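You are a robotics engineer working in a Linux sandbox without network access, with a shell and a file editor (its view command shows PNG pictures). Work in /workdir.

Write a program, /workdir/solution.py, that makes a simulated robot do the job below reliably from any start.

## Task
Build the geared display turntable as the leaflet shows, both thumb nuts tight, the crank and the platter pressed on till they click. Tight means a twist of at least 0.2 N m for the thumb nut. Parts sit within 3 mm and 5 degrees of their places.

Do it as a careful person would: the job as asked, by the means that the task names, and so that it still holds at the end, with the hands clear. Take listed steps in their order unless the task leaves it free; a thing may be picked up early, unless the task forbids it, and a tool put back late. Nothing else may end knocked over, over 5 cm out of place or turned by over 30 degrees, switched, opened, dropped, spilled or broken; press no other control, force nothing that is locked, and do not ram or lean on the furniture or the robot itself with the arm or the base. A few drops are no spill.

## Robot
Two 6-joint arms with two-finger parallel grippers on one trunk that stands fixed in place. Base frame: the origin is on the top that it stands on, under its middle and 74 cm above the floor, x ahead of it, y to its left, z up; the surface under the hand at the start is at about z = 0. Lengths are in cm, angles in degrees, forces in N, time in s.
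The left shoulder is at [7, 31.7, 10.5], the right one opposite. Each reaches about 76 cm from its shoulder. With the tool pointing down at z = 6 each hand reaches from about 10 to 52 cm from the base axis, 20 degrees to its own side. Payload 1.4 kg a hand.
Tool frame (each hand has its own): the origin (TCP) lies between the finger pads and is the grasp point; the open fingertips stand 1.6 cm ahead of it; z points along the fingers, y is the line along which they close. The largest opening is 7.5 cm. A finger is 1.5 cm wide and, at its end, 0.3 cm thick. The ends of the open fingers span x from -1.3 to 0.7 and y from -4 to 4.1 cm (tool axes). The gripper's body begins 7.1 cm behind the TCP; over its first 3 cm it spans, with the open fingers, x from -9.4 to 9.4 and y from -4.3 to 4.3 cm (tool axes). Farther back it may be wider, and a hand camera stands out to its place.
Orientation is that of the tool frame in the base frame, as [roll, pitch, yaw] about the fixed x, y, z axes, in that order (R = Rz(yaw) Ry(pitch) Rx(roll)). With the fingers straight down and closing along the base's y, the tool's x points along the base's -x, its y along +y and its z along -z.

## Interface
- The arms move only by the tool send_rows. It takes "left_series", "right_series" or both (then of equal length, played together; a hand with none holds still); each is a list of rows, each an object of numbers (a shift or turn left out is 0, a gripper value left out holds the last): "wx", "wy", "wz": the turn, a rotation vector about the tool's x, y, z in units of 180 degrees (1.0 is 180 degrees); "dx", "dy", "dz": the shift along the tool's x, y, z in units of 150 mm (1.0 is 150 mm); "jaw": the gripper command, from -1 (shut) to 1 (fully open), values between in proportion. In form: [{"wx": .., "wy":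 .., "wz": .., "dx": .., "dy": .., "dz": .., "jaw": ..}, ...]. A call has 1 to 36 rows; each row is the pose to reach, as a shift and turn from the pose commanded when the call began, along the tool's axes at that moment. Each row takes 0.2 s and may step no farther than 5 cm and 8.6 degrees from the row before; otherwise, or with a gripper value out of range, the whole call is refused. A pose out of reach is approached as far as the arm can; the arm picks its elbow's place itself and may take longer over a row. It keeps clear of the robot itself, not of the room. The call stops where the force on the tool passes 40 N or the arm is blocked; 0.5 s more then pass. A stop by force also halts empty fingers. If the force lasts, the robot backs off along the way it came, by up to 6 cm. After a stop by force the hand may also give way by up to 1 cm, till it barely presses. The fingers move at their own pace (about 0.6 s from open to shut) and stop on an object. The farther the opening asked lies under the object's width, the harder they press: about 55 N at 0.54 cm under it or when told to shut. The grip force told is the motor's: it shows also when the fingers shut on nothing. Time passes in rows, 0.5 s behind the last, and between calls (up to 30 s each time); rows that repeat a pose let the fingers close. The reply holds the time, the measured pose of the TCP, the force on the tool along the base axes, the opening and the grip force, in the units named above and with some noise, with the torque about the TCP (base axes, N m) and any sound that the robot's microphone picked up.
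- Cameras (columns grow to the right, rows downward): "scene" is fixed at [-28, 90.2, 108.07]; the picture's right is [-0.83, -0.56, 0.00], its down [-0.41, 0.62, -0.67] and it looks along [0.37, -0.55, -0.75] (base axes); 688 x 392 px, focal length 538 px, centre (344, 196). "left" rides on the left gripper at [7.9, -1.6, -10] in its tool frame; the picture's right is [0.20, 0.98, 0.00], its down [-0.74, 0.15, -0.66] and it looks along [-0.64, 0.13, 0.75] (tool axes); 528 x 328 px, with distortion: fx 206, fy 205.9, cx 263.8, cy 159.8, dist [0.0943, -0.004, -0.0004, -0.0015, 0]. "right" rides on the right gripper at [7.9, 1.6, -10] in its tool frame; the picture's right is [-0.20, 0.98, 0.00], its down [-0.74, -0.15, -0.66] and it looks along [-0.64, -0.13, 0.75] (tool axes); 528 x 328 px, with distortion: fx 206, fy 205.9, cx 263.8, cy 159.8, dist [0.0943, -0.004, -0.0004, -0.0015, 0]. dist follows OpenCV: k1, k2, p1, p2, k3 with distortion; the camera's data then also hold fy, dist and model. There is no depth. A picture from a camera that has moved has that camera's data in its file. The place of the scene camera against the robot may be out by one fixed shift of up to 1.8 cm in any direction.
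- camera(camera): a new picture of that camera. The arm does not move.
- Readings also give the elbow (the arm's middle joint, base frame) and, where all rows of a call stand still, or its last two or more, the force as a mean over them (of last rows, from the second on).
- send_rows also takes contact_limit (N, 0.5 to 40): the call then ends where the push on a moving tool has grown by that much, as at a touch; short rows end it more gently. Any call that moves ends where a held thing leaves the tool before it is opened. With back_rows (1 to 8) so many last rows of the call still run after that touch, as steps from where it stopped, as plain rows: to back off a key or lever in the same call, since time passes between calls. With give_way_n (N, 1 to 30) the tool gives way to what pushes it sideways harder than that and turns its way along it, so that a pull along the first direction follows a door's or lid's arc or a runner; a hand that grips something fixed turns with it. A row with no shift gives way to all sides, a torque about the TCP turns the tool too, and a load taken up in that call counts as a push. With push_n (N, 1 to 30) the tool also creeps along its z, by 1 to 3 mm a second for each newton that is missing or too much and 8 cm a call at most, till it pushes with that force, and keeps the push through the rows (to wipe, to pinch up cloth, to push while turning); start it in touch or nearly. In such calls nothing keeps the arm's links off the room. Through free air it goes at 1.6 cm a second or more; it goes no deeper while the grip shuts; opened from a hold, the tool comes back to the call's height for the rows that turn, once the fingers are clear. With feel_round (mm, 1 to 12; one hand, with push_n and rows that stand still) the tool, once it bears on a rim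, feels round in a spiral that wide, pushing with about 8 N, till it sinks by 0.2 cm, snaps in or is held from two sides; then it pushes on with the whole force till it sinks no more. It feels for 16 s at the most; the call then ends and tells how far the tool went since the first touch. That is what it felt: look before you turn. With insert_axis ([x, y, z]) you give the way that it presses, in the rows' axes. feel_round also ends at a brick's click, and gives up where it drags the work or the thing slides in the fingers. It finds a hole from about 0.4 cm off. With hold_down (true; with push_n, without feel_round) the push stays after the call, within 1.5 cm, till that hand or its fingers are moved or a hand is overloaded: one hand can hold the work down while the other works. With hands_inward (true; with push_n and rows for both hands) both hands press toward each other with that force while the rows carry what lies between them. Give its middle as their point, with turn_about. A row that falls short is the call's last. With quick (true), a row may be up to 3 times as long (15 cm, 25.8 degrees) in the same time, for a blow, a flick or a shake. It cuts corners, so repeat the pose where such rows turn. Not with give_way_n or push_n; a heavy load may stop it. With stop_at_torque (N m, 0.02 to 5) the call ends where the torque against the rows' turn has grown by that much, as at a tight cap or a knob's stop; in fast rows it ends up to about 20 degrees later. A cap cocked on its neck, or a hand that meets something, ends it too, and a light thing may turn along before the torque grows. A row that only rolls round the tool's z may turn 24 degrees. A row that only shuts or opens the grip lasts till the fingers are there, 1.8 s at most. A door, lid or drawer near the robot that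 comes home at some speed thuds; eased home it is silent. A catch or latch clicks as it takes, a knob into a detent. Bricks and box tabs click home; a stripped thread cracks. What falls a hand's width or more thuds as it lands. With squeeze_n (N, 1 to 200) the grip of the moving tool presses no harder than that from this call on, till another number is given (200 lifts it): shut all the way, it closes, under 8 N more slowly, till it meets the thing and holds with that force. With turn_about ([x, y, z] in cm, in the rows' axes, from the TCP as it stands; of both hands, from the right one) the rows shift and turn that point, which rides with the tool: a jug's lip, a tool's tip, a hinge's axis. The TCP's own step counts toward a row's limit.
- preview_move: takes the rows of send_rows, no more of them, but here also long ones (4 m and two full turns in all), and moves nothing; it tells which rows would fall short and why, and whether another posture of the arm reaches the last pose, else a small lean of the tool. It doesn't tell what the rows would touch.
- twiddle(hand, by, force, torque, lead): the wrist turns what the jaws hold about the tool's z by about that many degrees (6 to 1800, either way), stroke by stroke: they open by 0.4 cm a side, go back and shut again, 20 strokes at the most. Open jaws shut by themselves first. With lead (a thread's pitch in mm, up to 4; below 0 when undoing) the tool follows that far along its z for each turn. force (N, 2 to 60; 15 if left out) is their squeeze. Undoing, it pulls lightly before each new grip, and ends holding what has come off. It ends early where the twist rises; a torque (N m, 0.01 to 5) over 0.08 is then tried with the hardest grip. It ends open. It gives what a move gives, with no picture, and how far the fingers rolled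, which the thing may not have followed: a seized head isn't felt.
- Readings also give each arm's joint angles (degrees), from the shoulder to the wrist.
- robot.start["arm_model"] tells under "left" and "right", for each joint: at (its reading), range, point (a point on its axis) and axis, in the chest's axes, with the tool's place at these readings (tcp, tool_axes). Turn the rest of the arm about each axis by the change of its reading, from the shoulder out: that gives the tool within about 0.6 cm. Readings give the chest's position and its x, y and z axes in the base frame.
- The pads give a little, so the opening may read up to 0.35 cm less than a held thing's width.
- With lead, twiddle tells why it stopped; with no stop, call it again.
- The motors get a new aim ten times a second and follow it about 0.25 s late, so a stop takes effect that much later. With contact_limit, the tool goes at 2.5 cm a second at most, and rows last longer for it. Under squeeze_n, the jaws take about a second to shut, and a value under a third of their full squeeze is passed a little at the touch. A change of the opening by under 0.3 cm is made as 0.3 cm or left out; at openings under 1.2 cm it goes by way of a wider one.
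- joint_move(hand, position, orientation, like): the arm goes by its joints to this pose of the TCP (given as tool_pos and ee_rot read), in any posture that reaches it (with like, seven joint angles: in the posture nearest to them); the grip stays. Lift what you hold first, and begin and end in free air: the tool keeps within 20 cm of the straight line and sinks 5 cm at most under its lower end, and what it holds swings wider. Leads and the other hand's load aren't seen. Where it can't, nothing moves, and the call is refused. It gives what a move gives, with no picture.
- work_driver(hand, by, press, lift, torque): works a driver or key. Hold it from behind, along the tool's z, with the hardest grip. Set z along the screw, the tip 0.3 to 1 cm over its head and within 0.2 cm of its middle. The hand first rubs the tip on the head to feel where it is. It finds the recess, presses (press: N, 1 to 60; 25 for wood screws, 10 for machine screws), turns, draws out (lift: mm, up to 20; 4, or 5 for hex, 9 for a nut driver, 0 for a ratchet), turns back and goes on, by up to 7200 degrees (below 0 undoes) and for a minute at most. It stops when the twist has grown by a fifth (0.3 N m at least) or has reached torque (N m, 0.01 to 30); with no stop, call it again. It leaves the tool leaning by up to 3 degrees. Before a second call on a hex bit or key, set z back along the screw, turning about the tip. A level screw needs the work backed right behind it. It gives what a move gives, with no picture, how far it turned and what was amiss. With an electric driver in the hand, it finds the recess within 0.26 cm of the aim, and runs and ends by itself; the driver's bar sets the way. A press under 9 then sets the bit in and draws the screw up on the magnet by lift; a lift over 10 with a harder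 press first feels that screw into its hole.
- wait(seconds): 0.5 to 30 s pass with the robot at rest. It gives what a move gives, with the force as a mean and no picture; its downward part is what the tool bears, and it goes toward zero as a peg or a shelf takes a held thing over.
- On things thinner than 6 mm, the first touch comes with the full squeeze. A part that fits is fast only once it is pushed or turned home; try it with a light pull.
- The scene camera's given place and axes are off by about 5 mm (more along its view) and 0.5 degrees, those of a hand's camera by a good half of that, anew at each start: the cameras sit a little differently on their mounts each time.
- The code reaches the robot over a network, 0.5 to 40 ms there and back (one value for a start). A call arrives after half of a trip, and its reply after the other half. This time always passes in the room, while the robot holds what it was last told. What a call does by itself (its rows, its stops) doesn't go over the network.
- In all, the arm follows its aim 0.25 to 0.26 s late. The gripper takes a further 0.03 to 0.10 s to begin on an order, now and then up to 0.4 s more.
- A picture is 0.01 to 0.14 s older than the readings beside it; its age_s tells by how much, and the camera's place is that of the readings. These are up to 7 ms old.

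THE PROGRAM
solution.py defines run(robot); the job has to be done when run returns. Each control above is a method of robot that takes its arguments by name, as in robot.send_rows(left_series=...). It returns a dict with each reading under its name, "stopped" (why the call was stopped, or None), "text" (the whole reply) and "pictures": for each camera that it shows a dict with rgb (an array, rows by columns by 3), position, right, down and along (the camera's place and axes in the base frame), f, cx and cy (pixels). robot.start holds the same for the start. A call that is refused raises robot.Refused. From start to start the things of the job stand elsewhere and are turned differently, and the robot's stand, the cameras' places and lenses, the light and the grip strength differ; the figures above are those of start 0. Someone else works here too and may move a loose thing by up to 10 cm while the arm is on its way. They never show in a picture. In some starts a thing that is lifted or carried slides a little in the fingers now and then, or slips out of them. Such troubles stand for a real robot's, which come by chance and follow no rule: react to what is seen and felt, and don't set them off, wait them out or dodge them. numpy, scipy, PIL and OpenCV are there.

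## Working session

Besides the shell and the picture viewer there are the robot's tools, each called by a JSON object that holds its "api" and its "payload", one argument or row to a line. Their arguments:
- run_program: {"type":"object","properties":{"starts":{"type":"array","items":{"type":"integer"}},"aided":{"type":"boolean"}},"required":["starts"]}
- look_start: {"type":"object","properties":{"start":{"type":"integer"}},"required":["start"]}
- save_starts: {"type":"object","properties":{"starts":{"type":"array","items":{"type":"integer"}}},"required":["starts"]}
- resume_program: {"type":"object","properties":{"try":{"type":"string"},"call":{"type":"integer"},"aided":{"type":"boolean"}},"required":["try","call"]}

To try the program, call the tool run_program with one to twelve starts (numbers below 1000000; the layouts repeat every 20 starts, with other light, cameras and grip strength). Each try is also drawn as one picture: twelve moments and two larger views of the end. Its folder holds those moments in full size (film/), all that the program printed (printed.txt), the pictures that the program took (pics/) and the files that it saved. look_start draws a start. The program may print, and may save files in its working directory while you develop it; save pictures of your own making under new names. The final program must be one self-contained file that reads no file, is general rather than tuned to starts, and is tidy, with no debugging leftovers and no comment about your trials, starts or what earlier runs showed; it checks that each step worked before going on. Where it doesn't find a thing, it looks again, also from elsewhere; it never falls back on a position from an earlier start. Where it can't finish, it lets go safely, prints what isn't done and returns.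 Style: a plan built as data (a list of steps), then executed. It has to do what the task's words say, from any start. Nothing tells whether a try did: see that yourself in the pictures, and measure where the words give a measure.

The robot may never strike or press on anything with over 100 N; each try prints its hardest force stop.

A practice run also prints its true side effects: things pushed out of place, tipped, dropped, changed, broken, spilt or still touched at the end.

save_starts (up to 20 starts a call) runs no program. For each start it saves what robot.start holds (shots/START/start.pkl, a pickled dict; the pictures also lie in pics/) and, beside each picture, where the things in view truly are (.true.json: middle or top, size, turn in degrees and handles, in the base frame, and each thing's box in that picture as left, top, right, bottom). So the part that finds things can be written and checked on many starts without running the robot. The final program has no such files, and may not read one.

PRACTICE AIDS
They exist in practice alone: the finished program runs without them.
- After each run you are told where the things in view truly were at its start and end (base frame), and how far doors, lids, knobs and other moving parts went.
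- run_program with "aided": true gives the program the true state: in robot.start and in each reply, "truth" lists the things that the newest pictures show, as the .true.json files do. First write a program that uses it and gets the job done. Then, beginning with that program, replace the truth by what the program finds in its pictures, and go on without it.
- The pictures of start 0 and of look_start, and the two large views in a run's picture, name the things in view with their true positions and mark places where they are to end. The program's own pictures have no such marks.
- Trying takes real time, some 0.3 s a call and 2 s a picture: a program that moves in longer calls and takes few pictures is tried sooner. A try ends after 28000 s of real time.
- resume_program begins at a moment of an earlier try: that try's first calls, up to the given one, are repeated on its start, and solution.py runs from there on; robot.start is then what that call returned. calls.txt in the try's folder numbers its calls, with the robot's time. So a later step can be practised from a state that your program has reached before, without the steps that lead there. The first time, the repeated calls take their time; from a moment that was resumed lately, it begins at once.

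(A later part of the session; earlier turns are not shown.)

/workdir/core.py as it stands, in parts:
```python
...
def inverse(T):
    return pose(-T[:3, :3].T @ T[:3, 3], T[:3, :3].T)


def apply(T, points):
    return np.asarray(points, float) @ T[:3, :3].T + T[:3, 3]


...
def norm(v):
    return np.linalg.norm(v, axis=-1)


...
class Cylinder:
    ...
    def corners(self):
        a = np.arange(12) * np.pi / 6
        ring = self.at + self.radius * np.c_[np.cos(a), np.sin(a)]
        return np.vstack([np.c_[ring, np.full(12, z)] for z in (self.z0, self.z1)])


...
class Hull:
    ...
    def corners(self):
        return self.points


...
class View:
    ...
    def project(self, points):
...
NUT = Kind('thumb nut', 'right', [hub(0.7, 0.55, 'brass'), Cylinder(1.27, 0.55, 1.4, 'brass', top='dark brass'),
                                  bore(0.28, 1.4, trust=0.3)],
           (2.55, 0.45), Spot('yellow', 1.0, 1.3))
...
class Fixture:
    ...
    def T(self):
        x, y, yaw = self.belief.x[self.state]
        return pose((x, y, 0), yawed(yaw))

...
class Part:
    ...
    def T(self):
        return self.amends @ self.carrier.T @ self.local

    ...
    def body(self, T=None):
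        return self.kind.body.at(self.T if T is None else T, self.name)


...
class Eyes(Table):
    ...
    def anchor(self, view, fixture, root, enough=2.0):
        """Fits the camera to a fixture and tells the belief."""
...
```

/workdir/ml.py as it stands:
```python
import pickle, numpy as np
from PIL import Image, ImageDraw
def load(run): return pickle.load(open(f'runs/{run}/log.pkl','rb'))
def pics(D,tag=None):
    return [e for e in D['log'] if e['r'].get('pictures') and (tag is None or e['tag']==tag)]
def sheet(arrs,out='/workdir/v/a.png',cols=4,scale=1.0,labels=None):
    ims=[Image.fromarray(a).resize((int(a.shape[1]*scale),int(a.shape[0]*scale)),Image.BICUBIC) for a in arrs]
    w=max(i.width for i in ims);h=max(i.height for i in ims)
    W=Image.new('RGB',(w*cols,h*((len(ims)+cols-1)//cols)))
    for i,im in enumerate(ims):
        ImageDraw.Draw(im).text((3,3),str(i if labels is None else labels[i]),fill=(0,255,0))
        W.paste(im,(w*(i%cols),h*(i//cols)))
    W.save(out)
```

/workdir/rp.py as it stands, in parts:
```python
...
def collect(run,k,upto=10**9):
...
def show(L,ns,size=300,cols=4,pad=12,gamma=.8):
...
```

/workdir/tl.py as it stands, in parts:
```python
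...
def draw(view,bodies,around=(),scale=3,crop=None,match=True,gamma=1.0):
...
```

{"api": "run_program", "payload": {
  "starts": [47,49,50,51,52,53,54,55,56,57],
  "aided": true
}}

```text
start 47: the program ran to its end; ended at 1960 s after 1013 calls; force stops 0; side effects: none; picture: runs/027_start47/film.png
truly, at the start (base frame, cm): turntable base middle [25.0, 1.6, 2.8], turned 40.0 degrees; small gear middle [31.6, 36.6, 2.4], turned -92.0 degrees; double gear middle [31.4, 29.9, 1.4], turned -92.0 degrees; tall gear middle [31.2, 22.4, 3.0], turned -92.0 degrees; spacer middle [25.2, 36.9, 1.8], turned -56.0 degrees; spacer middle [25.9, 26.6, 1.8], turned -92.0 degrees; bridge middle [22.3, -22.5, 1.7], turned -90.0 degrees; thumb nut middle [28.1, -14.0, 1.2], turned -90.0 degrees; thumb nut middle [29.5, -19.5, 1.2], turned 37.0 degrees; hand crank middle [35.0, -15.5, 1.9], turned -90.0 degrees; platter middle [31.7, -29.7, 2.3], turned -68.0 degrees; gear tray middle [27.4, 29.6, 1.0], turned -92.0 degrees; platter tray middle [29.5, -22.5, 0.7], turned -90.0 degrees; turntable leaflet middle [56.0, 3.8, 13.3], turned -98.0 degrees
truly, at the end (base frame, cm): turntable base middle [24.9, 1.7, 2.8], turned 39.0 degrees; double gear middle [24.6, 1.4, 3.1], turned -150.0 degrees; bridge middle [24.9, 1.7, 4.3], turned 39.0 degrees; thumb nut middle [31.7, 7.3, 5.3], turned -139.0 degrees; thumb nut middle [18.1, -3.9, 5.3], turned 58.0 degrees; hand crank middle [21.4, -1.2, 6.6], turned -84.0 degrees; platter middle [27.6, 3.9, 8.2], turned -10.0 degrees; gear tray middle [27.5, 29.6, 1.0], turned -92.0 degrees; platter tray middle [29.5, -22.5, 0.7], turned -90.0 degrees
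DONE 1013 3311 501

start 49: the program ran to its end; ended at 2188 s after 1090 calls; force stops 0; side effects: none; picture: runs/027_start49/film.png
truly, at the start (base frame, cm): turntable base middle [15.5, 4.4, 2.8], turned 74.0 degrees; small gear middle [27.5, 36.7, 2.4], turned -90.0 degrees; double gear middle [27.5, 30.0, 1.4], turned -90.0 degrees; tall gear middle [27.5, 22.5, 3.0], turned -90.0 degrees; spacer middle [22.7, 36.7, 1.8], turned -176.0 degrees; spacer middle [21.9, 30.1, 1.8], turned -150.0 degrees; bridge middle [17.3, -22.5, 1.7], turned -90.0 degrees; thumb nut middle [23.1, -14.0, 1.2], turned -90.0 degrees; thumb nut middle [23.1, -19.2, 1.2], turned -90.0 degrees; hand crank middle [31.4, -19.5, 1.9], turned -104.0 degrees; platter middle [25.3, -31.5, 2.3], turned 19.0 degrees; gear tray middle [23.5, 29.5, 1.0], turned -90.0 degrees; platter tray middle [24.5, -22.5, 0.7], turned -90.0 degrees; turntable leaflet middle [51.3, 10.3, 13.3], turned -101.0 degrees
truly, at the end (base frame, cm): turntable base middle [15.5, 4.4, 2.8], turned 74.0 degrees; double gear middle [15.3, 4.0, 3.1], turned -161.0 degrees; tall gear middle [16.4, 7.8, 4.7], turned -132.0 degrees; bridge middle [15.5, 4.4, 4.3], turned 74.0 degrees; thumb nut middle [13.1, -4.0, 5.3], turned -82.0 degrees; thumb nut middle [17.9, 12.9, 5.3], turned 115.0 degrees; hand crank middle [14.2, 0.1, 6.6], turned -51.0 degrees; platter middle [16.4, 7.8, 8.2], turned 77.0 degrees; gear tray middle [23.5, 29.6, 1.0], turned -90.0 degrees; platter tray middle [24.5, -22.5, 0.7], turned -90.0 degrees; turntable leaflet middle [51.3, 10.3, 13.3], turned -101.0 degrees
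second thumb nut: the second thumb nut is not where it was
platter: the platter is not where it was
DONE 1090 3613 601

start 50: the program ran to its end; ended at 1455 s after 725 calls; force stops 0; side effects: none; picture: runs/027_start50/film.png
truly, at the start (base frame, cm): turntable base middle [20.9, 12.9, 2.8], turned 2.0 degrees; axle middle [22.4, 40.9, 3.0], turned -92.0 degrees; axle middle [22.3, 36.9, 3.0], turned -92.0 degrees; axle middle [22.1, 32.9, 3.0], turned -92.0 degrees; small gear middle [32.8, 46.8, 2.4], turned -92.0 degrees; double gear middle [32.6, 40.1, 1.4], turned -92.0 degrees; tall gear middle [32.8, 30.9, 3.1], turned -146.0 degrees; spacer middle [27.1, 47.4, 1.8], turned 29.0 degrees; spacer middle [27.1, 36.8, 1.8], turned -92.0 degrees; bridge middle [21.8, -11.2, 1.7], turned -99.0 degrees; thumb nut middle [28.9, -3.7, 1.2], turned -99.0 degrees; thumb nut middle [28.0, -8.8, 1.2], turned -99.0 degrees; hand crank middle [35.4, -6.2, 1.9], turned -99.0 degrees; platter middle [30.2, -19.2, 2.3], turned 26.0 degrees; gear tray middle [28.6, 39.7, 1.0], turned -92.0 degrees; platter tray middle [28.9, -12.3, 0.7], turned -99.0 degrees
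truly, at the end (base frame, cm): turntable base middle [20.9, 12.9, 2.8], turned 2.0 degrees; axle middle [20.4, 12.9, 3.1], turned -177.0 degrees; small gear middle [16.4, 12.8, 4.1], turned -170.0 degrees; double gear middle [20.4, 12.9, 3.1], turned -153.0 degrees; tall gear middle [24.3, 13.1, 4.7], turned 169.0 degrees; spacer middle [29.7, 13.2, 2.9], turned -51.0 degrees; spacer middle [12.0, 12.6, 2.8], turned 173.0 degrees; bridge middle [20.9, 12.9, 4.3], turned 2.0 degrees; thumb nut middle [28.9, -3.7, 1.2], turned -99.0 degrees; thumb nut middle [12.1, 12.6, 5.3], turned 160.0 degrees; hand crank middle [35.4, -6.2, 1.9], turned -99.0 degrees; platter tray middle [28.9, -12.3, 0.7], turned -99.0 degrees; gear tray middle [28.5, 39.8, 1.0], turned -91.0 degrees; turntable leaflet middle [57.5, 15.6, 13.3], turned -84.0 degrees
first thumb nut: the first thumb nut is stuck above its seat
first thumb nut: the first thumb nut is stuck above its seat
first thumb nut: the left hand was stopped: stopped in row 15 (left hand): the held thing left the tool; the commanded pose is now the measured one
FAILED at 725 Trouble('the first thumb nut could not be fitted')

start 51: the program ran to its end; ended at 2047 s after 1032 calls; force stops 0; side effects: none; picture: runs/027_start51/film.png
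truly, at the start (base frame, cm): turntable base middle [28.7, 0.3, 2.8], turned 175.0 degrees; small gear middle [31.4, 36.7, 2.4], turned -84.0 degrees; double gear middle [32.1, 30.0, 1.4], turned -84.0 degrees; tall gear middle [28.6, 21.0, 3.0], turned -60.0 degrees; spacer middle [20.6, 34.3, 1.8], turned -177.0 degrees; spacer middle [25.8, 30.9, 1.8], turned -135.0 degrees; bridge middle [22.3, -22.5, 1.7], turned -90.0 degrees; thumb nut middle [28.1, -14.0, 1.2], turned -90.0 degrees; thumb nut middle [33.3, -12.3, 1.2], turned 2.0 degrees; hand crank middle [33.4, -17.4, 1.9], turned -12.0 degrees; platter middle [32.7, -29.4, 2.3], turned 163.0 degrees; gear tray middle [28.2, 29.1, 1.0], turned -84.0 degrees; platter tray middle [29.5, -22.5, 0.7], turned -90.0 degrees; turntable leaflet middle [55.9, 5.4, 13.3], turned -96.0 degrees
truly, at the end (base frame, cm): turntable base middle [28.7, 0.3, 2.8], turned 175.0 degrees; double gear middle [29.2, 0.3, 3.1], turned -125.0 degrees; bridge middle [28.7, 0.4, 4.3], turned 175.0 degrees; thumb nut middle [37.4, -0.5, 5.3], turned -108.0 degrees; thumb nut middle [19.9, 1.1, 5.3], turned -21.0 degrees; hand crank middle [33.2, -0.1, 6.6], turned 111.0 degrees; platter middle [25.2, 0.6, 8.2], turned -141.0 degrees; gear tray middle [28.2, 29.2, 1.0], turned -84.0 degrees; platter tray middle [29.5, -22.5, 0.7], turned -90.0 degrees
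second thumb nut: the right hand was stopped: stopped in row 22 (right hand): the held thing left the tool; the commanded pose is now the measured one
DONE 1032 3337 518

start 52: the program ran to its end; ended at 2146 s after 1058 calls; force stops 0; side effects: none; picture: runs/027_start52/film.png
truly, at the start (base frame, cm): turntable base middle [22.9, -2.1, 2.8], turned 0.0 degrees; axle middle [22.6, 29.5, 3.0], turned -91.0 degrees; axle middle [22.5, 25.5, 3.0], turned -91.0 degrees; axle middle [22.4, 21.5, 3.0], turned -91.0 degrees; small gear middle [32.9, 35.5, 2.4], turned -91.0 degrees; double gear middle [32.8, 28.8, 1.4], turned -91.0 degrees; tall gear middle [32.9, 19.4, 3.1], turned -79.0 degrees; spacer middle [27.5, 32.2, 1.8], turned -91.0 degrees; spacer middle [23.4, 34.7, 1.8], turned 86.0 degrees; bridge middle [22.1, -21.8, 1.7], turned -95.0 degrees; thumb nut middle [27.1, -14.4, 1.2], turned -30.0 degrees; hand crank middle [35.3, -16.0, 1.9], turned -95.0 degrees; platter middle [30.7, -29.6, 2.3], turned 52.0 degrees; gear tray middle [28.8, 28.3, 1.0], turned -91.0 degrees; platter tray middle [29.2, -22.5, 0.7], turned -95.0 degrees; turntable leaflet middle [56.6, 12.2, 13.3], turned -90.0 degrees
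truly, at the end (base frame, cm): turntable base middle [22.9, -2.1, 2.8], turned 0.0 degrees; bridge middle [22.8, -2.1, 4.3], turned 0.0 degrees; thumb nut middle [14.1, -2.1, 5.3], turned -34.0 degrees; platter middle [26.4, -2.1, 8.2], turned 176.0 degrees; gear tray middle [28.8, 28.3, 1.0], turned -91.0 degrees; platter tray middle [29.3, -22.5, 0.7], turned -95.0 degrees; turntable leaflet middle [56.6, 12.2, 13.3], turned -90.0 degrees
DONE 1058 3670 599

start 53: the program ran to its end; ended at 1525 s after 799 calls; force stops 0; side effects: none; picture: runs/027_start53/film.png
truly, at the start (base frame, cm): turntable base middle [28.2, 1.7, 2.8], turned 160.0 degrees; axle middle [22.2, 30.9, 3.0], turned -84.0 degrees; axle middle [22.6, 27.0, 3.0], turned -84.0 degrees; small gear middle [22.6, 36.6, 2.4], turned -122.0 degrees; double gear middle [32.4, 31.5, 1.4], turned -84.0 degrees; tall gear middle [33.2, 24.0, 3.0], turned -84.0 degrees; spacer middle [19.3, 37.4, 1.8], turned 163.0 degrees; spacer middle [27.4, 27.5, 1.8], turned -84.0 degrees; bridge middle [22.0, -20.5, 1.7], turned -99.0 degrees; thumb nut middle [29.9, -14.0, 1.2], turned 96.0 degrees; thumb nut middle [31.1, -20.0, 1.2], turned 131.0 degrees; hand crank middle [35.7, -15.6, 1.9], turned -99.0 degrees; platter middle [32.0, -28.9, 2.3], turned -104.0 degrees; gear tray middle [28.5, 30.6, 1.0], turned -84.0 degrees; platter tray middle [29.2, -21.6, 0.7], turned -99.0 degrees; turntable leaflet middle [53.5, 17.1, 13.3], turned -85.0 degrees
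truly, at the end (base frame, cm): turntable base middle [28.3, 1.7, 2.8], turned 160.0 degrees; axle middle [28.7, 1.5, 3.1], turned -126.0 degrees; small gear middle [32.5, 0.2, 4.1], turned -155.0 degrees; double gear middle [28.7, 1.5, 3.1], turned -140.0 degrees; tall gear middle [25.0, 2.9, 4.7], turned -122.0 degrees; spacer middle [20.0, 4.7, 2.9], turned -17.0 degrees; spacer middle [36.5, -1.3, 2.8], turned -30.0 degrees; bridge middle [28.3, 1.8, 4.3], turned 160.0 degrees; thumb nut middle [29.9, -14.0, 1.2], turned 96.0 degrees; thumb nut middle [36.5, -1.3, 5.3], turned 33.0 degrees; hand crank middle [35.7, -15.6, 1.9], turned -99.0 degrees; platter middle [32.0, -28.9, 2.3], turned -104.0 degrees; gear tray middle [28.5, 30.6, 1.0], turned -84.0 degrees; turntable leaflet middle [53.5, 17.1, 13.3], turned -85.0 degrees; platter tray middle [29.2, -21.6, 0.7], turned -99.0 degrees
first thumb nut: the right hand was stopped: stopped in row 26 (right hand): the held thing left the tool; the commanded pose is now the measured one
first thumb nut: the first thumb nut is stuck above its seat
first thumb nut: the first thumb nut is stuck above its seat
FAILED at 799 Trouble('the first thumb nut could not be fitted')

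start 54: the program ran to its end; ended at 2049 s after 1069 calls; force stops 0; side effects: none; picture: runs/027_start54/film.png
truly, at the start (base frame, cm): turntable base middle [27.6, 5.1, 2.8], turned 170.0 degrees; axle middle [22.3, 30.5, 3.0], turned -90.0 degrees; small gear middle [26.2, 28.1, 2.4], turned -43.0 degrees; double gear middle [32.5, 30.0, 1.4], turned -90.0 degrees; tall gear middle [32.5, 22.5, 3.0], turned -90.0 degrees; spacer middle [30.8, 36.5, 1.8], turned -60.0 degrees; bridge middle [22.3, -22.5, 1.7], turned -90.0 degrees; thumb nut middle [28.1, -14.0, 1.2], turned -90.0 degrees; thumb nut middle [30.5, -20.5, 1.2], turned 118.0 degrees; hand crank middle [36.1, -13.2, 1.9], turned 93.0 degrees; platter middle [30.9, -27.8, 2.3], turned 89.0 degrees; gear tray middle [28.5, 29.5, 1.0], turned -90.0 degrees; platter tray middle [29.5, -22.5, 0.7], turned -90.0 degrees; turntable leaflet middle [53.6, -3.0, 13.3], turned -89.0 degrees
truly, at the end (base frame, cm): turntable base middle [27.6, 5.1, 2.8], turned 170.0 degrees; thumb nut middle [36.3, 3.6, 5.3], turned -102.0 degrees; gear tray middle [28.6, 29.5, 1.0], turned -90.0 degrees; platter tray middle [29.5, -22.5, 0.7], turned -90.0 degrees
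DONE 1069 3329 490

start 55: the program ran to its end; ended at 2287 s after 1248 calls; force stops 0; side effects: none; picture: runs/027_start55/film.png
truly, at the start (base frame, cm): turntable base middle [22.1, 5.6, 2.8], turned 21.0 degrees; small gear middle [27.1, 37.1, 2.4], turned -85.0 degrees; double gear middle [27.8, 30.4, 1.4], turned -85.0 degrees; tall gear middle [25.3, 22.4, 3.0], turned -62.0 degrees; spacer middle [21.5, 36.0, 1.8], turned 97.0 degrees; spacer middle [15.7, 34.9, 1.8], turned 110.0 degrees; bridge middle [17.4, -21.2, 1.7], turned -97.0 degrees; thumb nut middle [26.5, -22.1, 1.2], turned -106.0 degrees; thumb nut middle [22.0, -21.9, 1.2], turned -14.0 degrees; hand crank middle [29.0, -14.0, 1.9], turned 148.0 degrees; gear tray middle [23.8, 29.5, 1.0], turned -85.0 degrees; platter tray middle [24.6, -22.1, 0.7], turned -97.0 degrees; turntable leaflet middle [51.1, 4.1, 13.3], turned -92.0 degrees
truly, at the end (base frame, cm): turntable base middle [22.1, 5.6, 2.8], turned 21.0 degrees; double gear middle [21.6, 5.5, 3.1], turned -140.0 degrees; bridge middle [22.0, 5.6, 4.3], turned 21.0 degrees; thumb nut middle [30.3, 8.8, 5.3], turned -119.0 degrees; thumb nut middle [13.9, 2.5, 5.3], turned 7.0 degrees; hand crank middle [17.9, 4.0, 6.6], turned 138.0 degrees; platter middle [25.4, 6.9, 8.2], turned -169.0 degrees; gear tray middle [23.8, 29.5, 1.0], turned -85.0 degrees; platter tray middle [24.6, -22.1, 0.7], turned -97.0 degrees
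red axle: the red axle does not go down
first thumb nut: the first thumb nut does not go on
DONE 1248 3830 589

start 56: the program ran to its end; ended at 2058 s after 1105 calls; force stops 0; side effects: none; picture: runs/027_start56/film.png
truly, at the start (base frame, cm): turntable base middle [24.6, 1.5, 2.8], turned 177.0 degrees; small gear middle [25.8, 28.6, 2.4], turned 168.0 degrees; double gear middle [32.5, 30.0, 1.4], turned -90.0 degrees; tall gear middle [33.8, 19.8, 3.0], turned 174.0 degrees; spacer middle [30.1, 35.7, 1.8], turned 133.0 degrees; spacer middle [25.3, 22.3, 1.8], turned 111.0 degrees; bridge middle [22.3, -22.5, 1.7], turned -90.0 degrees; thumb nut middle [28.1, -14.0, 1.2], turned -90.0 degrees; thumb nut middle [28.1, -19.2, 1.2], turned -90.0 degrees; hand crank middle [35.7, -21.3, 1.9], turned -69.0 degrees; platter middle [32.9, -29.3, 2.3], turned -2.0 degrees; gear tray middle [28.5, 29.5, 1.0], turned -90.0 degrees; platter tray middle [29.5, -22.5, 0.7], turned -90.0 degrees; turntable leaflet middle [55.2, 9.0, 13.3], turned -79.0 degrees
truly, at the end (base frame, cm): turntable base middle [24.6, 1.5, 2.8], turned 177.0 degrees; double gear middle [25.1, 1.5, 3.1], turned -133.0 degrees; bridge middle [24.6, 1.6, 4.3], turned 177.0 degrees; thumb nut middle [15.8, 2.0, 5.3], turned -82.0 degrees; thumb nut middle [33.4, 1.0, 5.3], turned 13.0 degrees; hand crank middle [29.1, 1.3, 6.6], turned 59.0 degrees; platter middle [21.1, 1.7, 8.2], turned 163.0 degrees; gear tray middle [28.5, 29.5, 1.0], turned -90.0 degrees; platter tray middle [29.5, -22.5, 0.7], turned -90.0 degrees
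second spacer: the second spacer is not where it was
DONE 1105 3411 478

start 57: the program ran to its end; ended at 2392 s after 1376 calls; force stops 0; side effects: none; picture: runs/027_start57/film.png
truly, at the start (base frame, cm): turntable base middle [29.3, 3.7, 2.8], turned -106.0 degrees; axle middle [22.3, 30.5, 3.0], turned -90.0 degrees; axle middle [22.3, 26.5, 3.0], turned -90.0 degrees; axle middle [22.3, 22.5, 3.0], turned -90.0 degrees; small gear middle [32.5, 36.7, 2.4], turned -90.0 degrees; double gear middle [32.5, 30.0, 1.4], turned -90.0 degrees; tall gear middle [32.5, 22.5, 3.0], turned -90.0 degrees; spacer middle [25.3, 30.6, 1.8], turned -36.0 degrees; spacer middle [27.3, 24.8, 1.8], turned 71.0 degrees; bridge middle [21.7, -22.5, 1.7], turned -100.0 degrees; thumb nut middle [28.9, -15.2, 1.2], turned -100.0 degrees; thumb nut middle [28.0, -20.3, 1.2], turned -100.0 degrees; hand crank middle [35.5, -14.3, 1.9], turned -11.0 degrees; platter middle [34.6, -30.4, 2.3], turned -10.0 degrees; gear tray middle [28.5, 29.5, 1.0], turned -90.0 degrees; platter tray middle [28.8, -23.8, 0.7], turned -100.0 degrees
truly, at the end (base frame, cm): turntable base middle [29.2, 3.8, 2.8], turned -106.0 degrees; small gear middle [30.5, 8.1, 4.1], turned -153.0 degrees; double gear middle [29.4, 4.2, 3.1], turned -124.0 degrees; tall gear middle [28.3, 0.4, 4.7], turned -124.0 degrees; spacer middle [26.7, -4.6, 2.8], turned -99.0 degrees; bridge middle [29.3, 3.8, 4.3], turned -107.0 degrees; thumb nut middle [26.8, -4.7, 5.3], turned -106.0 degrees; thumb nut middle [31.7, 12.2, 5.3], turned -92.0 degrees; hand crank middle [30.5, 8.1, 6.6], turned 47.0 degrees; platter middle [28.3, 0.4, 8.2], turned 135.0 degrees; gear tray middle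 [28.6, 29.6, 1.0], turned -90.0 degrees; platter tray middle [28.8, -23.8, 0.7], turned -100.0 degrees; turntable leaflet middle [57.1, 10.9, 13.3], turned -100.0 degrees
bridge: the bridge does not go down
DONE 1376 4049 614
```

```bash
cd /workdir; for s in 50 53; do echo == $s; sed -n '/STEP 9/,$p' runs/027_start$s/log.txt | grep -v "held\|File\|^    " | cut -c1-150; done; cat > t39.py <<'E'
from tl import *
import dev,core,sys,rp
L=rp.collect(sys.argv[1],int(sys.argv[2]))
for e in L:
    if e['part'].kind is NUT and len(e['views'])==1 and e['views'][0].anchor and e['views'][0].anchor.name=='base':
        U=inverse(e['base'])@e['fit'].T; t=min([t for t in e['truth'] if t['name']=='thumb nut'],key=lambda t:norm(np.array(t['centre'])-e['fit'].T[:3,3]))
        print(e['n'],U[:3,3],round(e['fit'].share,2),round(e['fit'].found),'true z',round(t['centre'][2]-.7,2))
pickle.dump([{k:v for k,v in e.items() if k!='W'} for e in L],open('v/L.pkl','wb')) if 0 else 0
if sys.argv[3:]: rp.show(L,list(map(int,sys.argv[3:])),300)
E
python t39.py 027_start50 9
```

```text
== 50
STEP 9 first thumb nut 563 1598 284
  grip 10.58 ('left', [0.0, 0.0, 0.45], 0, 0.63, -70.87)
   stands 566 True [28.73, -7.75, 0.46] 2.14 err [0.75, 1.07, -0.04]
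   stands 568 True [28.77, -7.7, 0.45] 3.19 err [0.81, 1.12, -0.05]
   stands 570 True [28.75, -7.7, 0.45] 2.95 err [0.79, 1.11, -0.05]
  pick 564 577 2.46
  post 580 True [18.41, -12.29, 13.86]
  enter 584 594 [-8.83, 0.03, 5.26] 1.0 err [-0.01, 0.01, 0.06] tilt 0.0
  start_thread 594 597 [-8.82, 0.03, 5.25] 1.22 err [-0.01, 0.01, 0.05] tilt 0.0
  let_go 597 602 [-8.79, 0.01, 5.25] 1.23 err [0.03, -0.01, 0.05] tilt 0.0
  strokes left 10 [19.17, -160.83]
  tighten 671 685 True
  screw 602 686 TROUBLE the first thumb nut is stuck above its seat
  strokes left 10 [19.21, -160.79]
  tighten 701 706 True
  screw 692 707 TROUBLE the first thumb nut is stuck above its seat
  strokes left 10 [19.21, -160.79]
Traceback (most recent call last):
core.Trouble: the first thumb nut could not be fitted

== 53
STEP 9 first thumb nut 607 1724 291
  grip 10.77 ('right', [0.0, 0.0, 0.45], 0, 20.82, -46.79)
   stands 610 True [30.63, -20.55, 0.37] 1.52 err [-0.45, -0.54, -0.13]
   stands 612 True [30.66, -20.5, 0.3] 2.0 err [-0.42, -0.48, -0.2]
   stands 614 True [30.67, -20.49, 0.29] 2.1 err [-0.41, -0.47, -0.21]
  pick 608 617 2.42
  post 620 True [36.99, 15.84, 12.73]
  enter 626 643 [-8.83, 0.05, 5.25] 0.29 err [-0.01, 0.07, 0.06] tilt 0.0
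  start_thread 643 647 [-8.83, 0.06, 5.25] 0.28 err [-0.01, 0.08, 0.05] tilt 0.0
  let_go 647 652 [-8.83, 0.07, 5.21] 0.86 err [-0.01, 0.09, 0.01] tilt 0.0
  strokes right 10 [133.2, -46.8]
  tighten 725 732 False
  strokes right 10 [133.2, -46.8]
  tighten 761 768 True
  screw 740 769 TROUBLE the first thumb nut is stuck above its seat
  strokes right 10 [133.2, -46.8]
  tighten 787 792 True
  screw 775 793 TROUBLE the first thumb nut is stuck above its seat
Traceback (most recent call last):
core.Trouble: the first thumb nut could not be fitted

first thumb nut: the first thumb nut is stuck above its seat
first thumb nut: the first thumb nut is stuck above its seat
first thumb nut: the left hand was stopped: stopped in row 15 (left hand): the held thing left the tool; the commanded pose is now the measured one
done the first thumb nut could not be fitted
607 [-8.8   0.01  5.33] 0.43 31 true z 5.2
613 [-8.81  0.01  5.29] 0.46 33 true z 5.1
618 [-8.8   0.01  5.27] 0.41 29 true z 5.1
623 [-8.81  0.01  5.22] 0.47 34 true z 5.0
628 [-8.81  0.01  5.2 ] 0.43 31 true z 5.0
633 [-8.81  0.01  5.14] 0.45 32 true z 4.9
638 [-8.81  0.01  5.1 ] 0.41 30 true z 4.9
645 [-8.81  0.01  5.11] 0.37 27 true z 4.8
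650 [-8.81  0.01  5.05] 0.43 31 true z 4.8
656 [-8.8   0.01  5.33] 0.17 12 true z 4.7
661 [-8.8   0.01  5.3 ] 0.24 17 true z 4.7
666 [-8.8  -0.    5.25] 0.23 17 true z 4.6
671 [-8.8   0.01  5.33] 0.14 10 true z 4.6
696 [-8.8   0.01  5.33] 0.15 11 true z 4.6
701 [-8.8   0.01  5.29] 0.18 13 true z 4.6
717 [-8.8   0.01  5.34] 0.21 15 true z 4.6
```

```bash
cd /workdir; python t39.py 027_start53 9 | tail -22; cat > t40.py <<'E'
from tl import *
import dev,core,sys,rp
ims=[];lab=[]
for run,k,ns in (('027_start50',9,(607,638,671)),('027_start53',9,(657,697,725)),('027_start47',9,None),('027_start56',10,None)):
    L=[e for e in rp.collect(run,k) if e['part'].kind is NUT and len(e['views'])==1 and e['views'][0].anchor and e['views'][0].anchor.name=='base']
    sel=[L[0],L[len(L)//3],L[-1]]
    for e in sel:
        v=e['views'][0]; t=min([t for t in e['truth'] if t['name']=='thumb nut'],key=lambda t:norm(np.array(t['centre'])-e['fit'].T[:3,3]))
        T=e['fit'].T.copy(); T[2,3]=t['centre'][2]-.7
        b=e['part'].body(T); p=v.project(apply(b.T,np.vstack([s.corners() for s in b.solids])))
        lo=np.maximum(p.min(0)-10,0).astype(int); hi=np.minimum(p.max(0)+10,v.size).astype(int)
        ims.append(draw(v,[b],e['around'],4,(*lo,*hi),gamma=.7)); lab.append(f"{run[-2:]} {e['n']} {e['fit'].share:.2f} {e['fit'].T[2,3]-T[2,3]:.2f}")
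sheet(ims,cols=3,labels=lab)
E
python t40.py >/dev/null
```

```text
first thumb nut: the right hand was stopped: stopped in row 26 (right hand): the held thing left the tool; the commanded pose is now the measured one
first thumb nut: the first thumb nut is stuck above its seat
first thumb nut: the first thumb nut is stuck above its seat
done the first thumb nut could not be fitted
658 [-8.8   0.    5.22] 0.51 36 true z 5.2
663 [-8.8   0.01  5.17] 0.49 35 true z 5.1
668 [-8.8   0.01  5.12] 0.46 33 true z 5.1
674 [-8.8   0.01  5.08] 0.46 33 true z 5.0
680 [-8.8   0.01  5.04] 0.43 31 true z 5.0
687 [-8.8   0.01  5.01] 0.44 32 true z 4.9
692 [-8.8   0.01  4.97] 0.43 31 true z 4.9
698 [-8.8   0.01  5.06] 0.28 20 true z 4.8
704 [-8.81  0.    5.03] 0.35 25 true z 4.8
709 [-8.8  -0.    5.23] 0.25 18 true z 4.7
714 [-8.8   0.    5.11] 0.27 19 true z 4.7
720 [-8.8  0.   5.2] 0.27 19 true z 4.6
725 [-8.8   0.    5.19] 0.3 21 true z 4.6
751 [-8.8   0.    5.13] 0.25 18 true z 4.6
757 [-8.8   0.01  5.13] 0.29 21 true z 4.6
779 [-8.8   0.    5.13] 0.32 23 true z 4.6
784 [-8.8   0.    5.15] 0.3 21 true z 4.6
```

View /workdir/v/a.png

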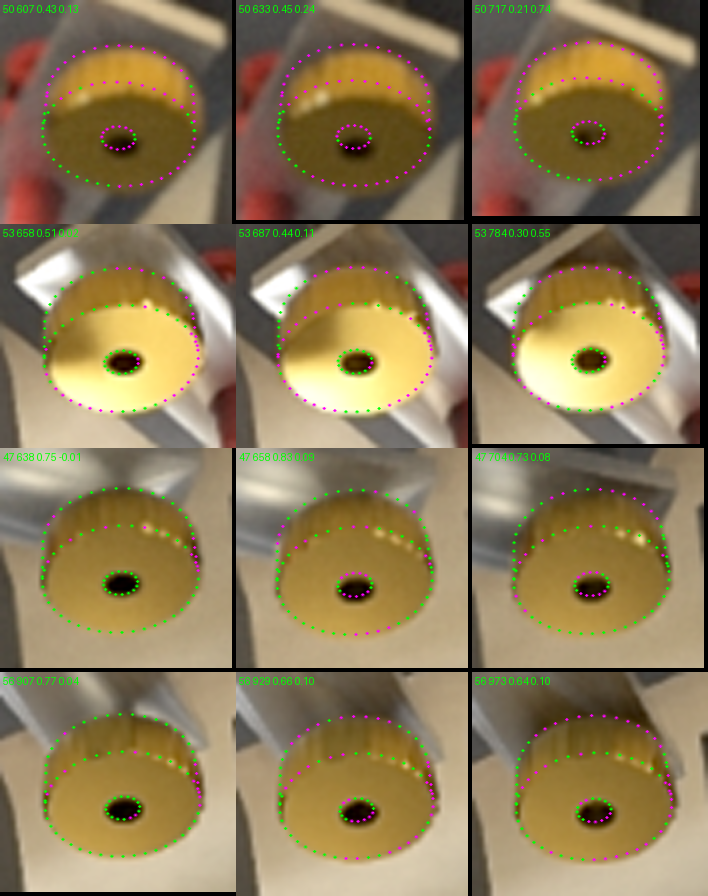

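```bash
cd /workdir; echo == 55; sed -n '/STEP 0/,/STEP 1 /p;/STEP 9/,/strokes/p' runs/027_start55/log.txt | cut -c1-150; echo == 57;  sed -n '/STEP 8/,/STEP 9/p' runs/027_start57/log.txt | cut -c1-150
```

```text
== 55
STEP 0 red axle 52 264 48
  grip 11.7 ('left', [0.0, 0.0, 2.6], 0, 43.08, -63.58)
   stands 54 True [19.17, 29.56, 0.74] 0.18 err [1.57, -0.34, -0.12]
   stands 56 True [19.21, 29.56, 0.73] 0.1 err [1.61, -0.33, -0.13]
   stands 58 True [19.22, 29.59, 0.73] 0.32 err [1.62, -0.3, -0.13]
  pick 52 61 0.48
  post 64 True [19.16, -13.94, 8.89]
   held 66 2 0.66 [-4.37, -0.08, 4.05] 0.5 err [-0.01, -0.13, -0.21] tilt 0.0 [-0.05, -0.01, 4.33] *
   held 73 2 0.67 [-4.45, -0.19, 3.15] 1.66 err [0.04, -0.14, -0.11] tilt 1.0 [-0.06, -0.02, 4.33] 
   held 78 2 0.70 [-4.48, -0.1, 2.57] 0.51 err [-0.02, -0.19, -0.19] tilt 0.0 [-0.06, -0.02, 4.34] 
   held 84 2 0.78 [-4.5, 0.1, 2.11] 0.87 err [0.02, -0.17, -0.05] tilt 1.0 [-0.04, -0.02, 4.31] 
   held 87 2 0.73 [-4.5, 0.02, 2.48] 0.67 err [0.05, -0.14, -0.08] tilt 1.0 [-0.05, -0.02, 4.32] 
   held 95 2 0.72 [-4.5, -0.04, 2.49] 0.56 err [-0.03, -0.16, -0.17] tilt 1.0 [-0.06, -0.02, 4.33] 
   held 103 2 0.67 [-4.55, -0.01, 2.91] 0.17 err [0.04, -0.06, 0.05] tilt 1.0 [-0.02, -0.02, 4.29] 
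   held 109 2 0.70 [-4.47, -0.31, 2.52] 0.16 err [-0.03, -0.19, -0.14] tilt 1.0 [-0.05, -0.01, 4.33] 
   held 116 2 0.72 [-4.5, 0.07, 2.08] 1.55 err [0.02, -0.22, -0.08] tilt 2.0 [-0.05, -0.01, 4.32] 
  enter 71 116 [-4.5, 0.07, 2.08] 1.55 err [0.02, -0.22, -0.08] tilt 2.0
   held 121 2 0.67 [-4.52, 0.08, 2.1] 0.14 err [-0.0, -0.15, -0.06] tilt 0.0 [-0.04, -0.02, 4.32] 
   held 126 2 0.67 [-4.52, 0.09, 2.1] 0.13 err [-0.0, -0.15, -0.06] tilt 0.0 [-0.04, -0.02, 4.32] 
   held 131 2 0.65 [-4.52, 0.09, 2.1] 0.12 err [-0.0, -0.15, -0.06] tilt 0.0 [-0.04, -0.02, 4.32] 
   held 137 2 0.71 [-4.53, 0.08, 2.08] 0.36 err [-0.0, -0.16, -0.08] tilt 1.0 [-0.04, -0.02, 4.32] 
   held 143 2 0.69 [-4.53, 0.09, 2.09] 0.35 err [-0.01, -0.16, -0.07] tilt 1.0 [-0.04, -0.02, 4.32] 
  lower 116 143 TROUBLE the red axle does not go down
  post 152 True [11.75, -15.92, 8.78]
   held 154 2 0.72 [-4.5, -0.02, 4.23] 0.35 err [-0.01, -0.02, 0.07] tilt 0.0 [0.06, 0.02, 4.15] *
   held 162 2 0.76 [-4.46, -0.25, 3.24] 1.76 err [0.01, 0.03, 0.08] tilt 1.0 [0.09, 0.02, 4.14] 
   held 173 2 0.73 [-4.49, -0.13, 2.48] 0.6 err [0.02, -0.12, 0.02] tilt 0.0 [0.04, -0.02, 4.16] 
   held 177 2 0.69 [-4.52, -0.06, 2.58] 0.53 err [-0.02, -0.06, 0.02] tilt 0.0 [0.06, -0.03, 4.16] 
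   held 182 2 0.68 [-4.51, 0.02, 1.28] 0.24 err [-0.01, 0.01, -0.28] tilt 2.0 [0.11, -0.01, 4.49] *
  enter 160 182 [-4.51, 0.02, 1.28] 0.24 err [-0.01, 0.01, -0.28] tilt 2.0
   held 186 2 0.63 [-4.5, 0.02, 1.0] 0.19 err [-0.01, -0.0, -0.36] tilt 2.0 [0.11, -0.0, 4.5] 
  lower 182 186 [-4.5, 0.02, 1.0] 0.19 err [-0.01, -0.0, -0.36] tilt 2.0
  let_go 186 191 [-4.52, 0.02, 0.94] 0.19 err [-0.02, 0.01, -0.02] tilt 0.0
STEP 1 yellow axle 191 512 84
STEP 9 first thumb nut 637 1677 279
  grip 11.39 ('right', [0.0, 0.0, 0.45], 0, 24.07, 74.5)
   stands 641 True [22.18, -22.75, 0.42] 0.92 err [0.19, -0.85, -0.08]
   stands 643 True [22.19, -22.76, 0.37] 1.5 err [0.21, -0.85, -0.13]
   stands 645 True [22.19, -22.75, 0.37] 1.65 err [0.21, -0.84, -0.13]
  pick 639 650 2.45
  post 653 True [17.09, 27.9, 13.94]
   held 655 1 0.80 [-8.89, -0.12, 7.95] 1.29 err [-0.11, -0.15, 0.26] tilt 3.0 [0.22, -0.02, 1.81] *
   held 660 1 0.86 [-8.73, 0.1, 6.35] 1.51 err [-0.13, -0.12, 0.25] tilt 5.0 [0.23, -0.02, 1.79] 
   held 667 1 0.80 [-8.81, 0.09, 5.92] 0.71 err [-0.11, -0.15, 0.32] tilt 5.0 [0.23, -0.02, 1.79] 
   held 671 1 0.79 [-8.77, 0.09, 5.93] 0.74 err [-0.17, -0.12, 0.33] tilt 5.0 [0.23, -0.02, 1.79] 
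   held 675 1 0.81 [-8.75, 0.08, 5.93] 0.69 err [-0.15, -0.12, 0.33] tilt 5.0 [0.23, -0.02, 1.79] 
   held 679 1 0.82 [-8.72, 0.09, 5.86] 0.67 err [-0.12, -0.12, 0.26] tilt 5.0 [0.23, -0.02, 1.79] 
   held 682 1 0.82 [-8.68, 0.13, 6.22] 0.72 err [-0.12, -0.17, 0.32] tilt 5.0 [0.23, -0.02, 1.79] 
   held 687 1 0.77 [-8.78, -0.01, 5.88] 0.29 err [-0.14, -0.11, 0.29] tilt 4.0 [0.23, -0.02, 1.8] 
   held 694 1 0.80 [-8.76, 0.01, 5.9] 0.27 err [-0.12, -0.09, 0.3] tilt 4.0 [0.23, -0.02, 1.79] 
   held 698 1 0.79 [-8.74, 0.01, 5.85] 0.29 err [-0.1, -0.1, 0.25] tilt 4.0 [0.23, -0.02, 1.8] 
   held 701 1 0.83 [-8.7, 0.09, 6.2] 0.12 err [-0.09, -0.11, 0.3] tilt 4.0 [0.23, -0.02, 1.79] 
   held 715 1 0.78 [-8.83, -0.08, 5.92] 1.1 err [-0.14, -0.08, 0.32] tilt 3.0 [0.23, -0.02, 1.8] 
   held 725 1 0.81 [-8.76, 0.08, 5.93] 0.81 err [-0.15, -0.11, 0.33] tilt 3.0 [0.23, -0.02, 1.8] 
   held 736 1 0.81 [-8.75, 0.02, 5.94] 0.9 err [-0.1, -0.07, 0.24] tilt 3.0 [0.23, -0.01, 1.8] 
   held 753 1 0.81 [-8.78, 0.1, 5.82] 1.18 err [-0.07, -0.13, 0.22] tilt 3.0 [0.23, -0.01, 1.8] 
  enter 658 754 TROUBLE the first thumb nut does not go on
  post 763 True [25.95, 20.82, 8.45]
   held 765 2 0.83 [-8.77, -0.05, 7.38] 1.32 err [0.01, -0.08, 0.18] tilt 2.0 [0.18, -0.02, 1.85] *
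   held 772 2 0.80 [-8.66, 0.09, 6.52] 1.37 err [-0.03, -0.02, 0.12] tilt 5.0 [0.19, -0.02, 1.84] 
   held 775 2 0.77 [-8.77, -0.04, 5.76] 0.72 err [-0.1, -0.06, 0.16] tilt 4.0 [0.18, -0.02, 1.85] 
   held 785 2 0.77 [-8.86, 0.15, 5.82] 1.23 err [-0.04, -0.04, 0.13] tilt 4.0 [0.18, -0.02, 1.85] 
   held 788 2 0.78 [-8.77, 0.08, 5.82] 1.05 err [-0.04, -0.07, 0.12] tilt 4.0 [0.18, -0.02, 1.85] 
   held 794 2 0.72 [-8.87, -0.02, 5.3] 0.9 err [-0.06, 0.03, 0.1] tilt 0.0 [0.17, -0.01, 1.86] 
  enter 770 794 [-8.87, -0.02, 5.3] 0.9 err [-0.06, 0.03, 0.1] tilt 0.0
   held 798 2 0.73 [-8.86, -0.02, 5.28] 1.01 err [-0.05, 0.04, 0.08] tilt 0.0 [0.18, -0.01, 1.86] 
  start_thread 794 798 [-8.86, -0.02, 5.28] 1.01 err [-0.05, 0.04, 0.08] tilt 0.0
  let_go 798 803 [-8.83, -0.05, 5.24] 2.32 err [-0.01, 0.02, 0.04] tilt 0.0
  strokes right 10 [188.5, 26.5]
== 57
STEP 8 bridge 465 1292 226
  grip 10.21 ('right', [-2.4, 0.0, -0.3], 10, 79.02, 73.14)
   stands 469 True [20.32, -22.9, 1.42] 0.51 err [-1.38, -0.4, -0.03]
   stands 471 True [20.29, -22.88, 1.47] 0.36 err [-1.41, -0.38, 0.03]
   stands 473 True [20.28, -22.87, 1.52] 0.53 err [-1.42, -0.37, 0.07]
  pick 467 476 2.5
  post 479 True [21.13, 25.28, 15.52]
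   held 481 2 0.81 [-0.15, 0.21, 9.1] 0.49 err [0.1, 0.08, 0.15] tilt 1.0 [2.39, 0.02, 0.88] *
   held 492 2 0.82 [-0.12, -0.01, 8.09] 1.13 err [0.08, 0.05, 0.14] tilt 1.0 [2.39, 0.01, 0.88] 
   held 500 2 0.83 [-0.12, -0.18, 7.79] 1.14 err [0.02, 0.07, 0.14] tilt 1.0 [2.39, 0.01, 0.87] 
   held 503 2 0.83 [-0.05, 0.07, 7.79] 0.75 err [0.05, 0.09, 0.14] tilt 1.0 [2.39, 0.01, 0.87] 
   held 510 2 0.83 [0.02, -0.02, 7.68] 0.56 err [0.08, 0.11, 0.14] tilt 0.0 [2.39, 0.01, 0.87] 
   held 518 2 0.82 [0.08, -0.07, 6.58] 1.35 err [0.05, 0.03, 0.13] tilt 1.0 [2.4, 0.01, 0.85] 
  enter 490 518 [0.08, -0.07, 6.58] 1.35 err [0.05, 0.03, 0.13] tilt 1.0
   held 520 2 0.81 [0.08, -0.06, 6.54] 1.35 err [0.04, 0.04, 0.1] tilt 1.0 [2.4, 0.0, 0.86] 
   held 533 2 0.79 [-0.08, -0.06, 6.51] 1.26 err [-0.02, 0.07, 0.16] tilt 1.0 [2.38, 0.0, 0.86] 
   held 547 2 0.80 [-0.0, -0.02, 6.43] 1.26 err [0.09, 0.01, 0.09] tilt 1.0 [2.4, 0.0, 0.86] 
   held 561 2 0.81 [0.03, 0.05, 6.43] 1.25 err [0.03, 0.05, 0.08] tilt 1.0 [2.4, 0.0, 0.86] 
   held 578 2 0.86 [0.19, 0.05, 5.89] 1.84 err [0.09, 0.03, 0.24] tilt 2.0 [2.4, 0.0, 0.85] 
  enter 518 578 [0.19, 0.05, 5.89] 1.84 err [0.09, 0.03, 0.24] tilt 2.0
   held 580 2 0.84 [0.12, 0.06, 5.75] 1.9 err [0.01, 0.04, 0.1] tilt 2.0 [2.4, 0.0, 0.86] 
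   held 594 2 0.84 [-0.01, -0.05, 6.01] 1.6 err [0.06, 0.08, 0.17] tilt 1.0 [2.39, -0.0, 0.87] 
   held 606 2 0.86 [-0.01, 0.0, 5.76] 1.48 err [-0.0, 0.01, 0.11] tilt 1.0 [2.39, -0.0, 0.87] 
   held 620 2 0.86 [0.01, -0.03, 5.79] 1.69 err [-0.01, 0.07, 0.14] tilt 2.0 [2.39, -0.0, 0.87] 
   held 631 2 0.83 [0.12, 0.14, 5.56] 0.96 err [0.06, 0.02, 0.11] tilt 1.0 [2.4, -0.0, 0.87] 
   held 634 2 0.85 [0.09, 0.14, 5.63] 1.39 err [0.03, 0.02, 0.08] tilt 1.0 [2.4, -0.0, 0.9] 
   held 648 2 0.86 [0.0, -0.04, 5.79] 2.07 err [0.08, 0.09, 0.14] tilt 2.0 [2.39, -0.0, 0.91] 
   held 662 2 0.86 [0.04, 0.06, 5.72] 1.93 err [0.04, 0.06, 0.07] tilt 2.0 [2.4, -0.0, 0.9] 
   held 676 2 0.85 [-0.03, 0.08, 5.74] 2.08 err [0.01, -0.01, 0.09] tilt 2.0 [2.39, -0.01, 0.91] 
   held 693 2 0.85 [0.08, 0.06, 5.4] 1.85 err [0.09, 0.06, 0.15] tilt 2.0 [2.4, -0.01, 0.9] 
  enter 578 693 [0.08, 0.06, 5.4] 1.85 err [0.09, 0.06, 0.15] tilt 2.0
   held 700 2 0.85 [0.11, 0.04, 4.62] 0.64 err [0.11, 0.04, 0.17] tilt 1.0 [2.41, -0.01, 0.92] 
   held 707 2 0.86 [0.06, 0.04, 4.47] 1.54 err [0.07, 0.04, 0.13] tilt 2.0 [2.41, -0.01, 0.96] 
   held 714 2 0.85 [0.06, 0.04, 4.48] 1.58 err [0.06, 0.05, 0.13] tilt 2.0 [2.4, -0.01, 0.96] 
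   held 722 2 0.85 [0.06, 0.04, 4.47] 1.59 err [0.07, 0.05, 0.12] tilt 2.0 [2.41, -0.01, 0.96] 
   held 731 2 0.84 [0.07, 0.04, 4.47] 1.59 err [0.07, 0.04, 0.12] tilt 2.0 [2.4, -0.01, 0.96] 
  lower 693 731 TROUBLE the bridge does not go down
  post 740 True [21.45, 25.32, 15.62]
   held 742 2 0.80 [0.1, 0.0, 8.54] 1.05 err [0.08, 0.1, 0.09] tilt 1.0 [2.37, -0.01, 0.98] *
   held 750 2 0.81 [-0.08, 0.15, 8.2] 0.99 err [0.05, 0.08, 0.15] tilt 1.0 [2.37, -0.01, 0.98] 
   held 756 2 0.82 [-0.02, -0.14, 7.71] 0.72 err [0.05, -0.01, 0.16] tilt 1.0 [2.38, -0.01, 0.96] 
   held 764 2 0.83 [-0.09, 0.0, 7.67] 0.73 err [0.11, 0.06, 0.13] tilt 1.0 [2.37, -0.01, 0.97] 
   held 772 2 0.84 [-0.06, 0.02, 7.66] 0.7 err [0.04, 0.05, 0.11] tilt 1.0 [2.38, -0.01, 0.97] 
   held 778 2 0.81 [0.08, -0.0, 6.55] 1.19 err [0.07, -0.0, 0.2] tilt 1.0 [2.4, -0.01, 0.95] 
  enter 748 778 [0.08, -0.0, 6.55] 1.19 err [0.07, -0.0, 0.2] tilt 1.0
   held 780 2 0.81 [0.04, 0.01, 6.48] 1.14 err [0.04, 0.01, 0.14] tilt 1.0 [2.4, -0.01, 0.95] 
   held 794 2 0.81 [-0.11, -0.05, 6.41] 1.17 err [0.08, 0.01, 0.16] tilt 1.0 [2.37, -0.01, 0.98] 
   held 808 2 0.80 [-0.04, 0.05, 6.39] 1.12 err [0.05, 0.09, 0.15] tilt 1.0 [2.38, -0.01, 0.97] 
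   held 822 2 0.79 [-0.12, -0.01, 6.41] 1.2 err [0.07, 0.05, 0.16] tilt 1.0 [2.36, -0.01, 0.98] 
   held 835 2 0.84 [0.01, 0.05, 5.63] 1.73 err [0.0, 0.05, 0.18] tilt 2.0 [2.38, -0.01, 0.97] 
  enter 778 835 [0.01, 0.05, 5.63] 1.73 err [0.0, 0.05, 0.18] tilt 2.0
   held 837 2 0.83 [0.01, 0.05, 5.61] 1.74 err [0.0, 0.05, 0.16] tilt 2.0 [2.38, -0.01, 0.97] 
   held 844 2 0.84 [-0.06, -0.02, 5.96] 1.02 err [0.04, 0.01, 0.11] tilt 1.0 [2.37, -0.01, 0.97] 
   held 851 2 0.85 [-0.07, -0.04, 5.93] 1.13 err [0.0, 0.08, 0.08] tilt 1.0 [2.37, -0.02, 0.98] 
   held 854 2 0.85 [-0.07, -0.02, 5.93] 1.12 err [0.03, 0.02, 0.08] tilt 1.0 [2.36, -0.02, 0.98] 
   held 864 2 0.86 [0.05, 0.17, 5.68] 0.39 err [0.07, 0.08, 0.13] tilt 0.0 [2.39, -0.01, 0.97] 
   held 867 2 0.85 [0.12, 0.15, 5.92] 0.32 err [0.06, 0.02, 0.17] tilt 0.0 [2.39, -0.01, 0.97] 
   held 879 2 0.86 [-0.08, -0.06, 5.97] 1.16 err [-0.01, 0.06, 0.13] tilt 1.0 [2.37, -0.02, 0.97] 
   held 891 2 0.85 [-0.07, -0.02, 5.96] 1.31 err [0.03, 0.01, 0.11] tilt 1.0 [2.36, -0.02, 0.98] 
   held 901 2 0.85 [-0.04, 0.16, 5.98] 0.85 err [-0.01, 0.07, 0.13] tilt 1.0 [2.37, -0.02, 0.98] 
   held 907 2 0.86 [0.17, 0.04, 5.29] 0.81 err [0.07, 0.01, 0.24] tilt 1.0 [2.4, -0.02, 0.98] 
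  enter 835 907 [0.17, 0.04, 5.29] 0.81 err [0.07, 0.01, 0.24] tilt 1.0
   held 914 2 0.84 [0.02, 0.06, 4.27] 0.26 err [0.01, 0.06, 0.13] tilt 0.0 [2.4, -0.02, 0.99] 
  lower 907 914 [0.02, 0.06, 4.27] 0.26 err [0.01, 0.06, 0.13] tilt 0.0
  let_go 914 919 [0.02, 0.04, 4.21] 0.25 err [0.02, 0.04, 0.07] tilt 0.0
STEP 9 first thumb nut 919 2461 422
```

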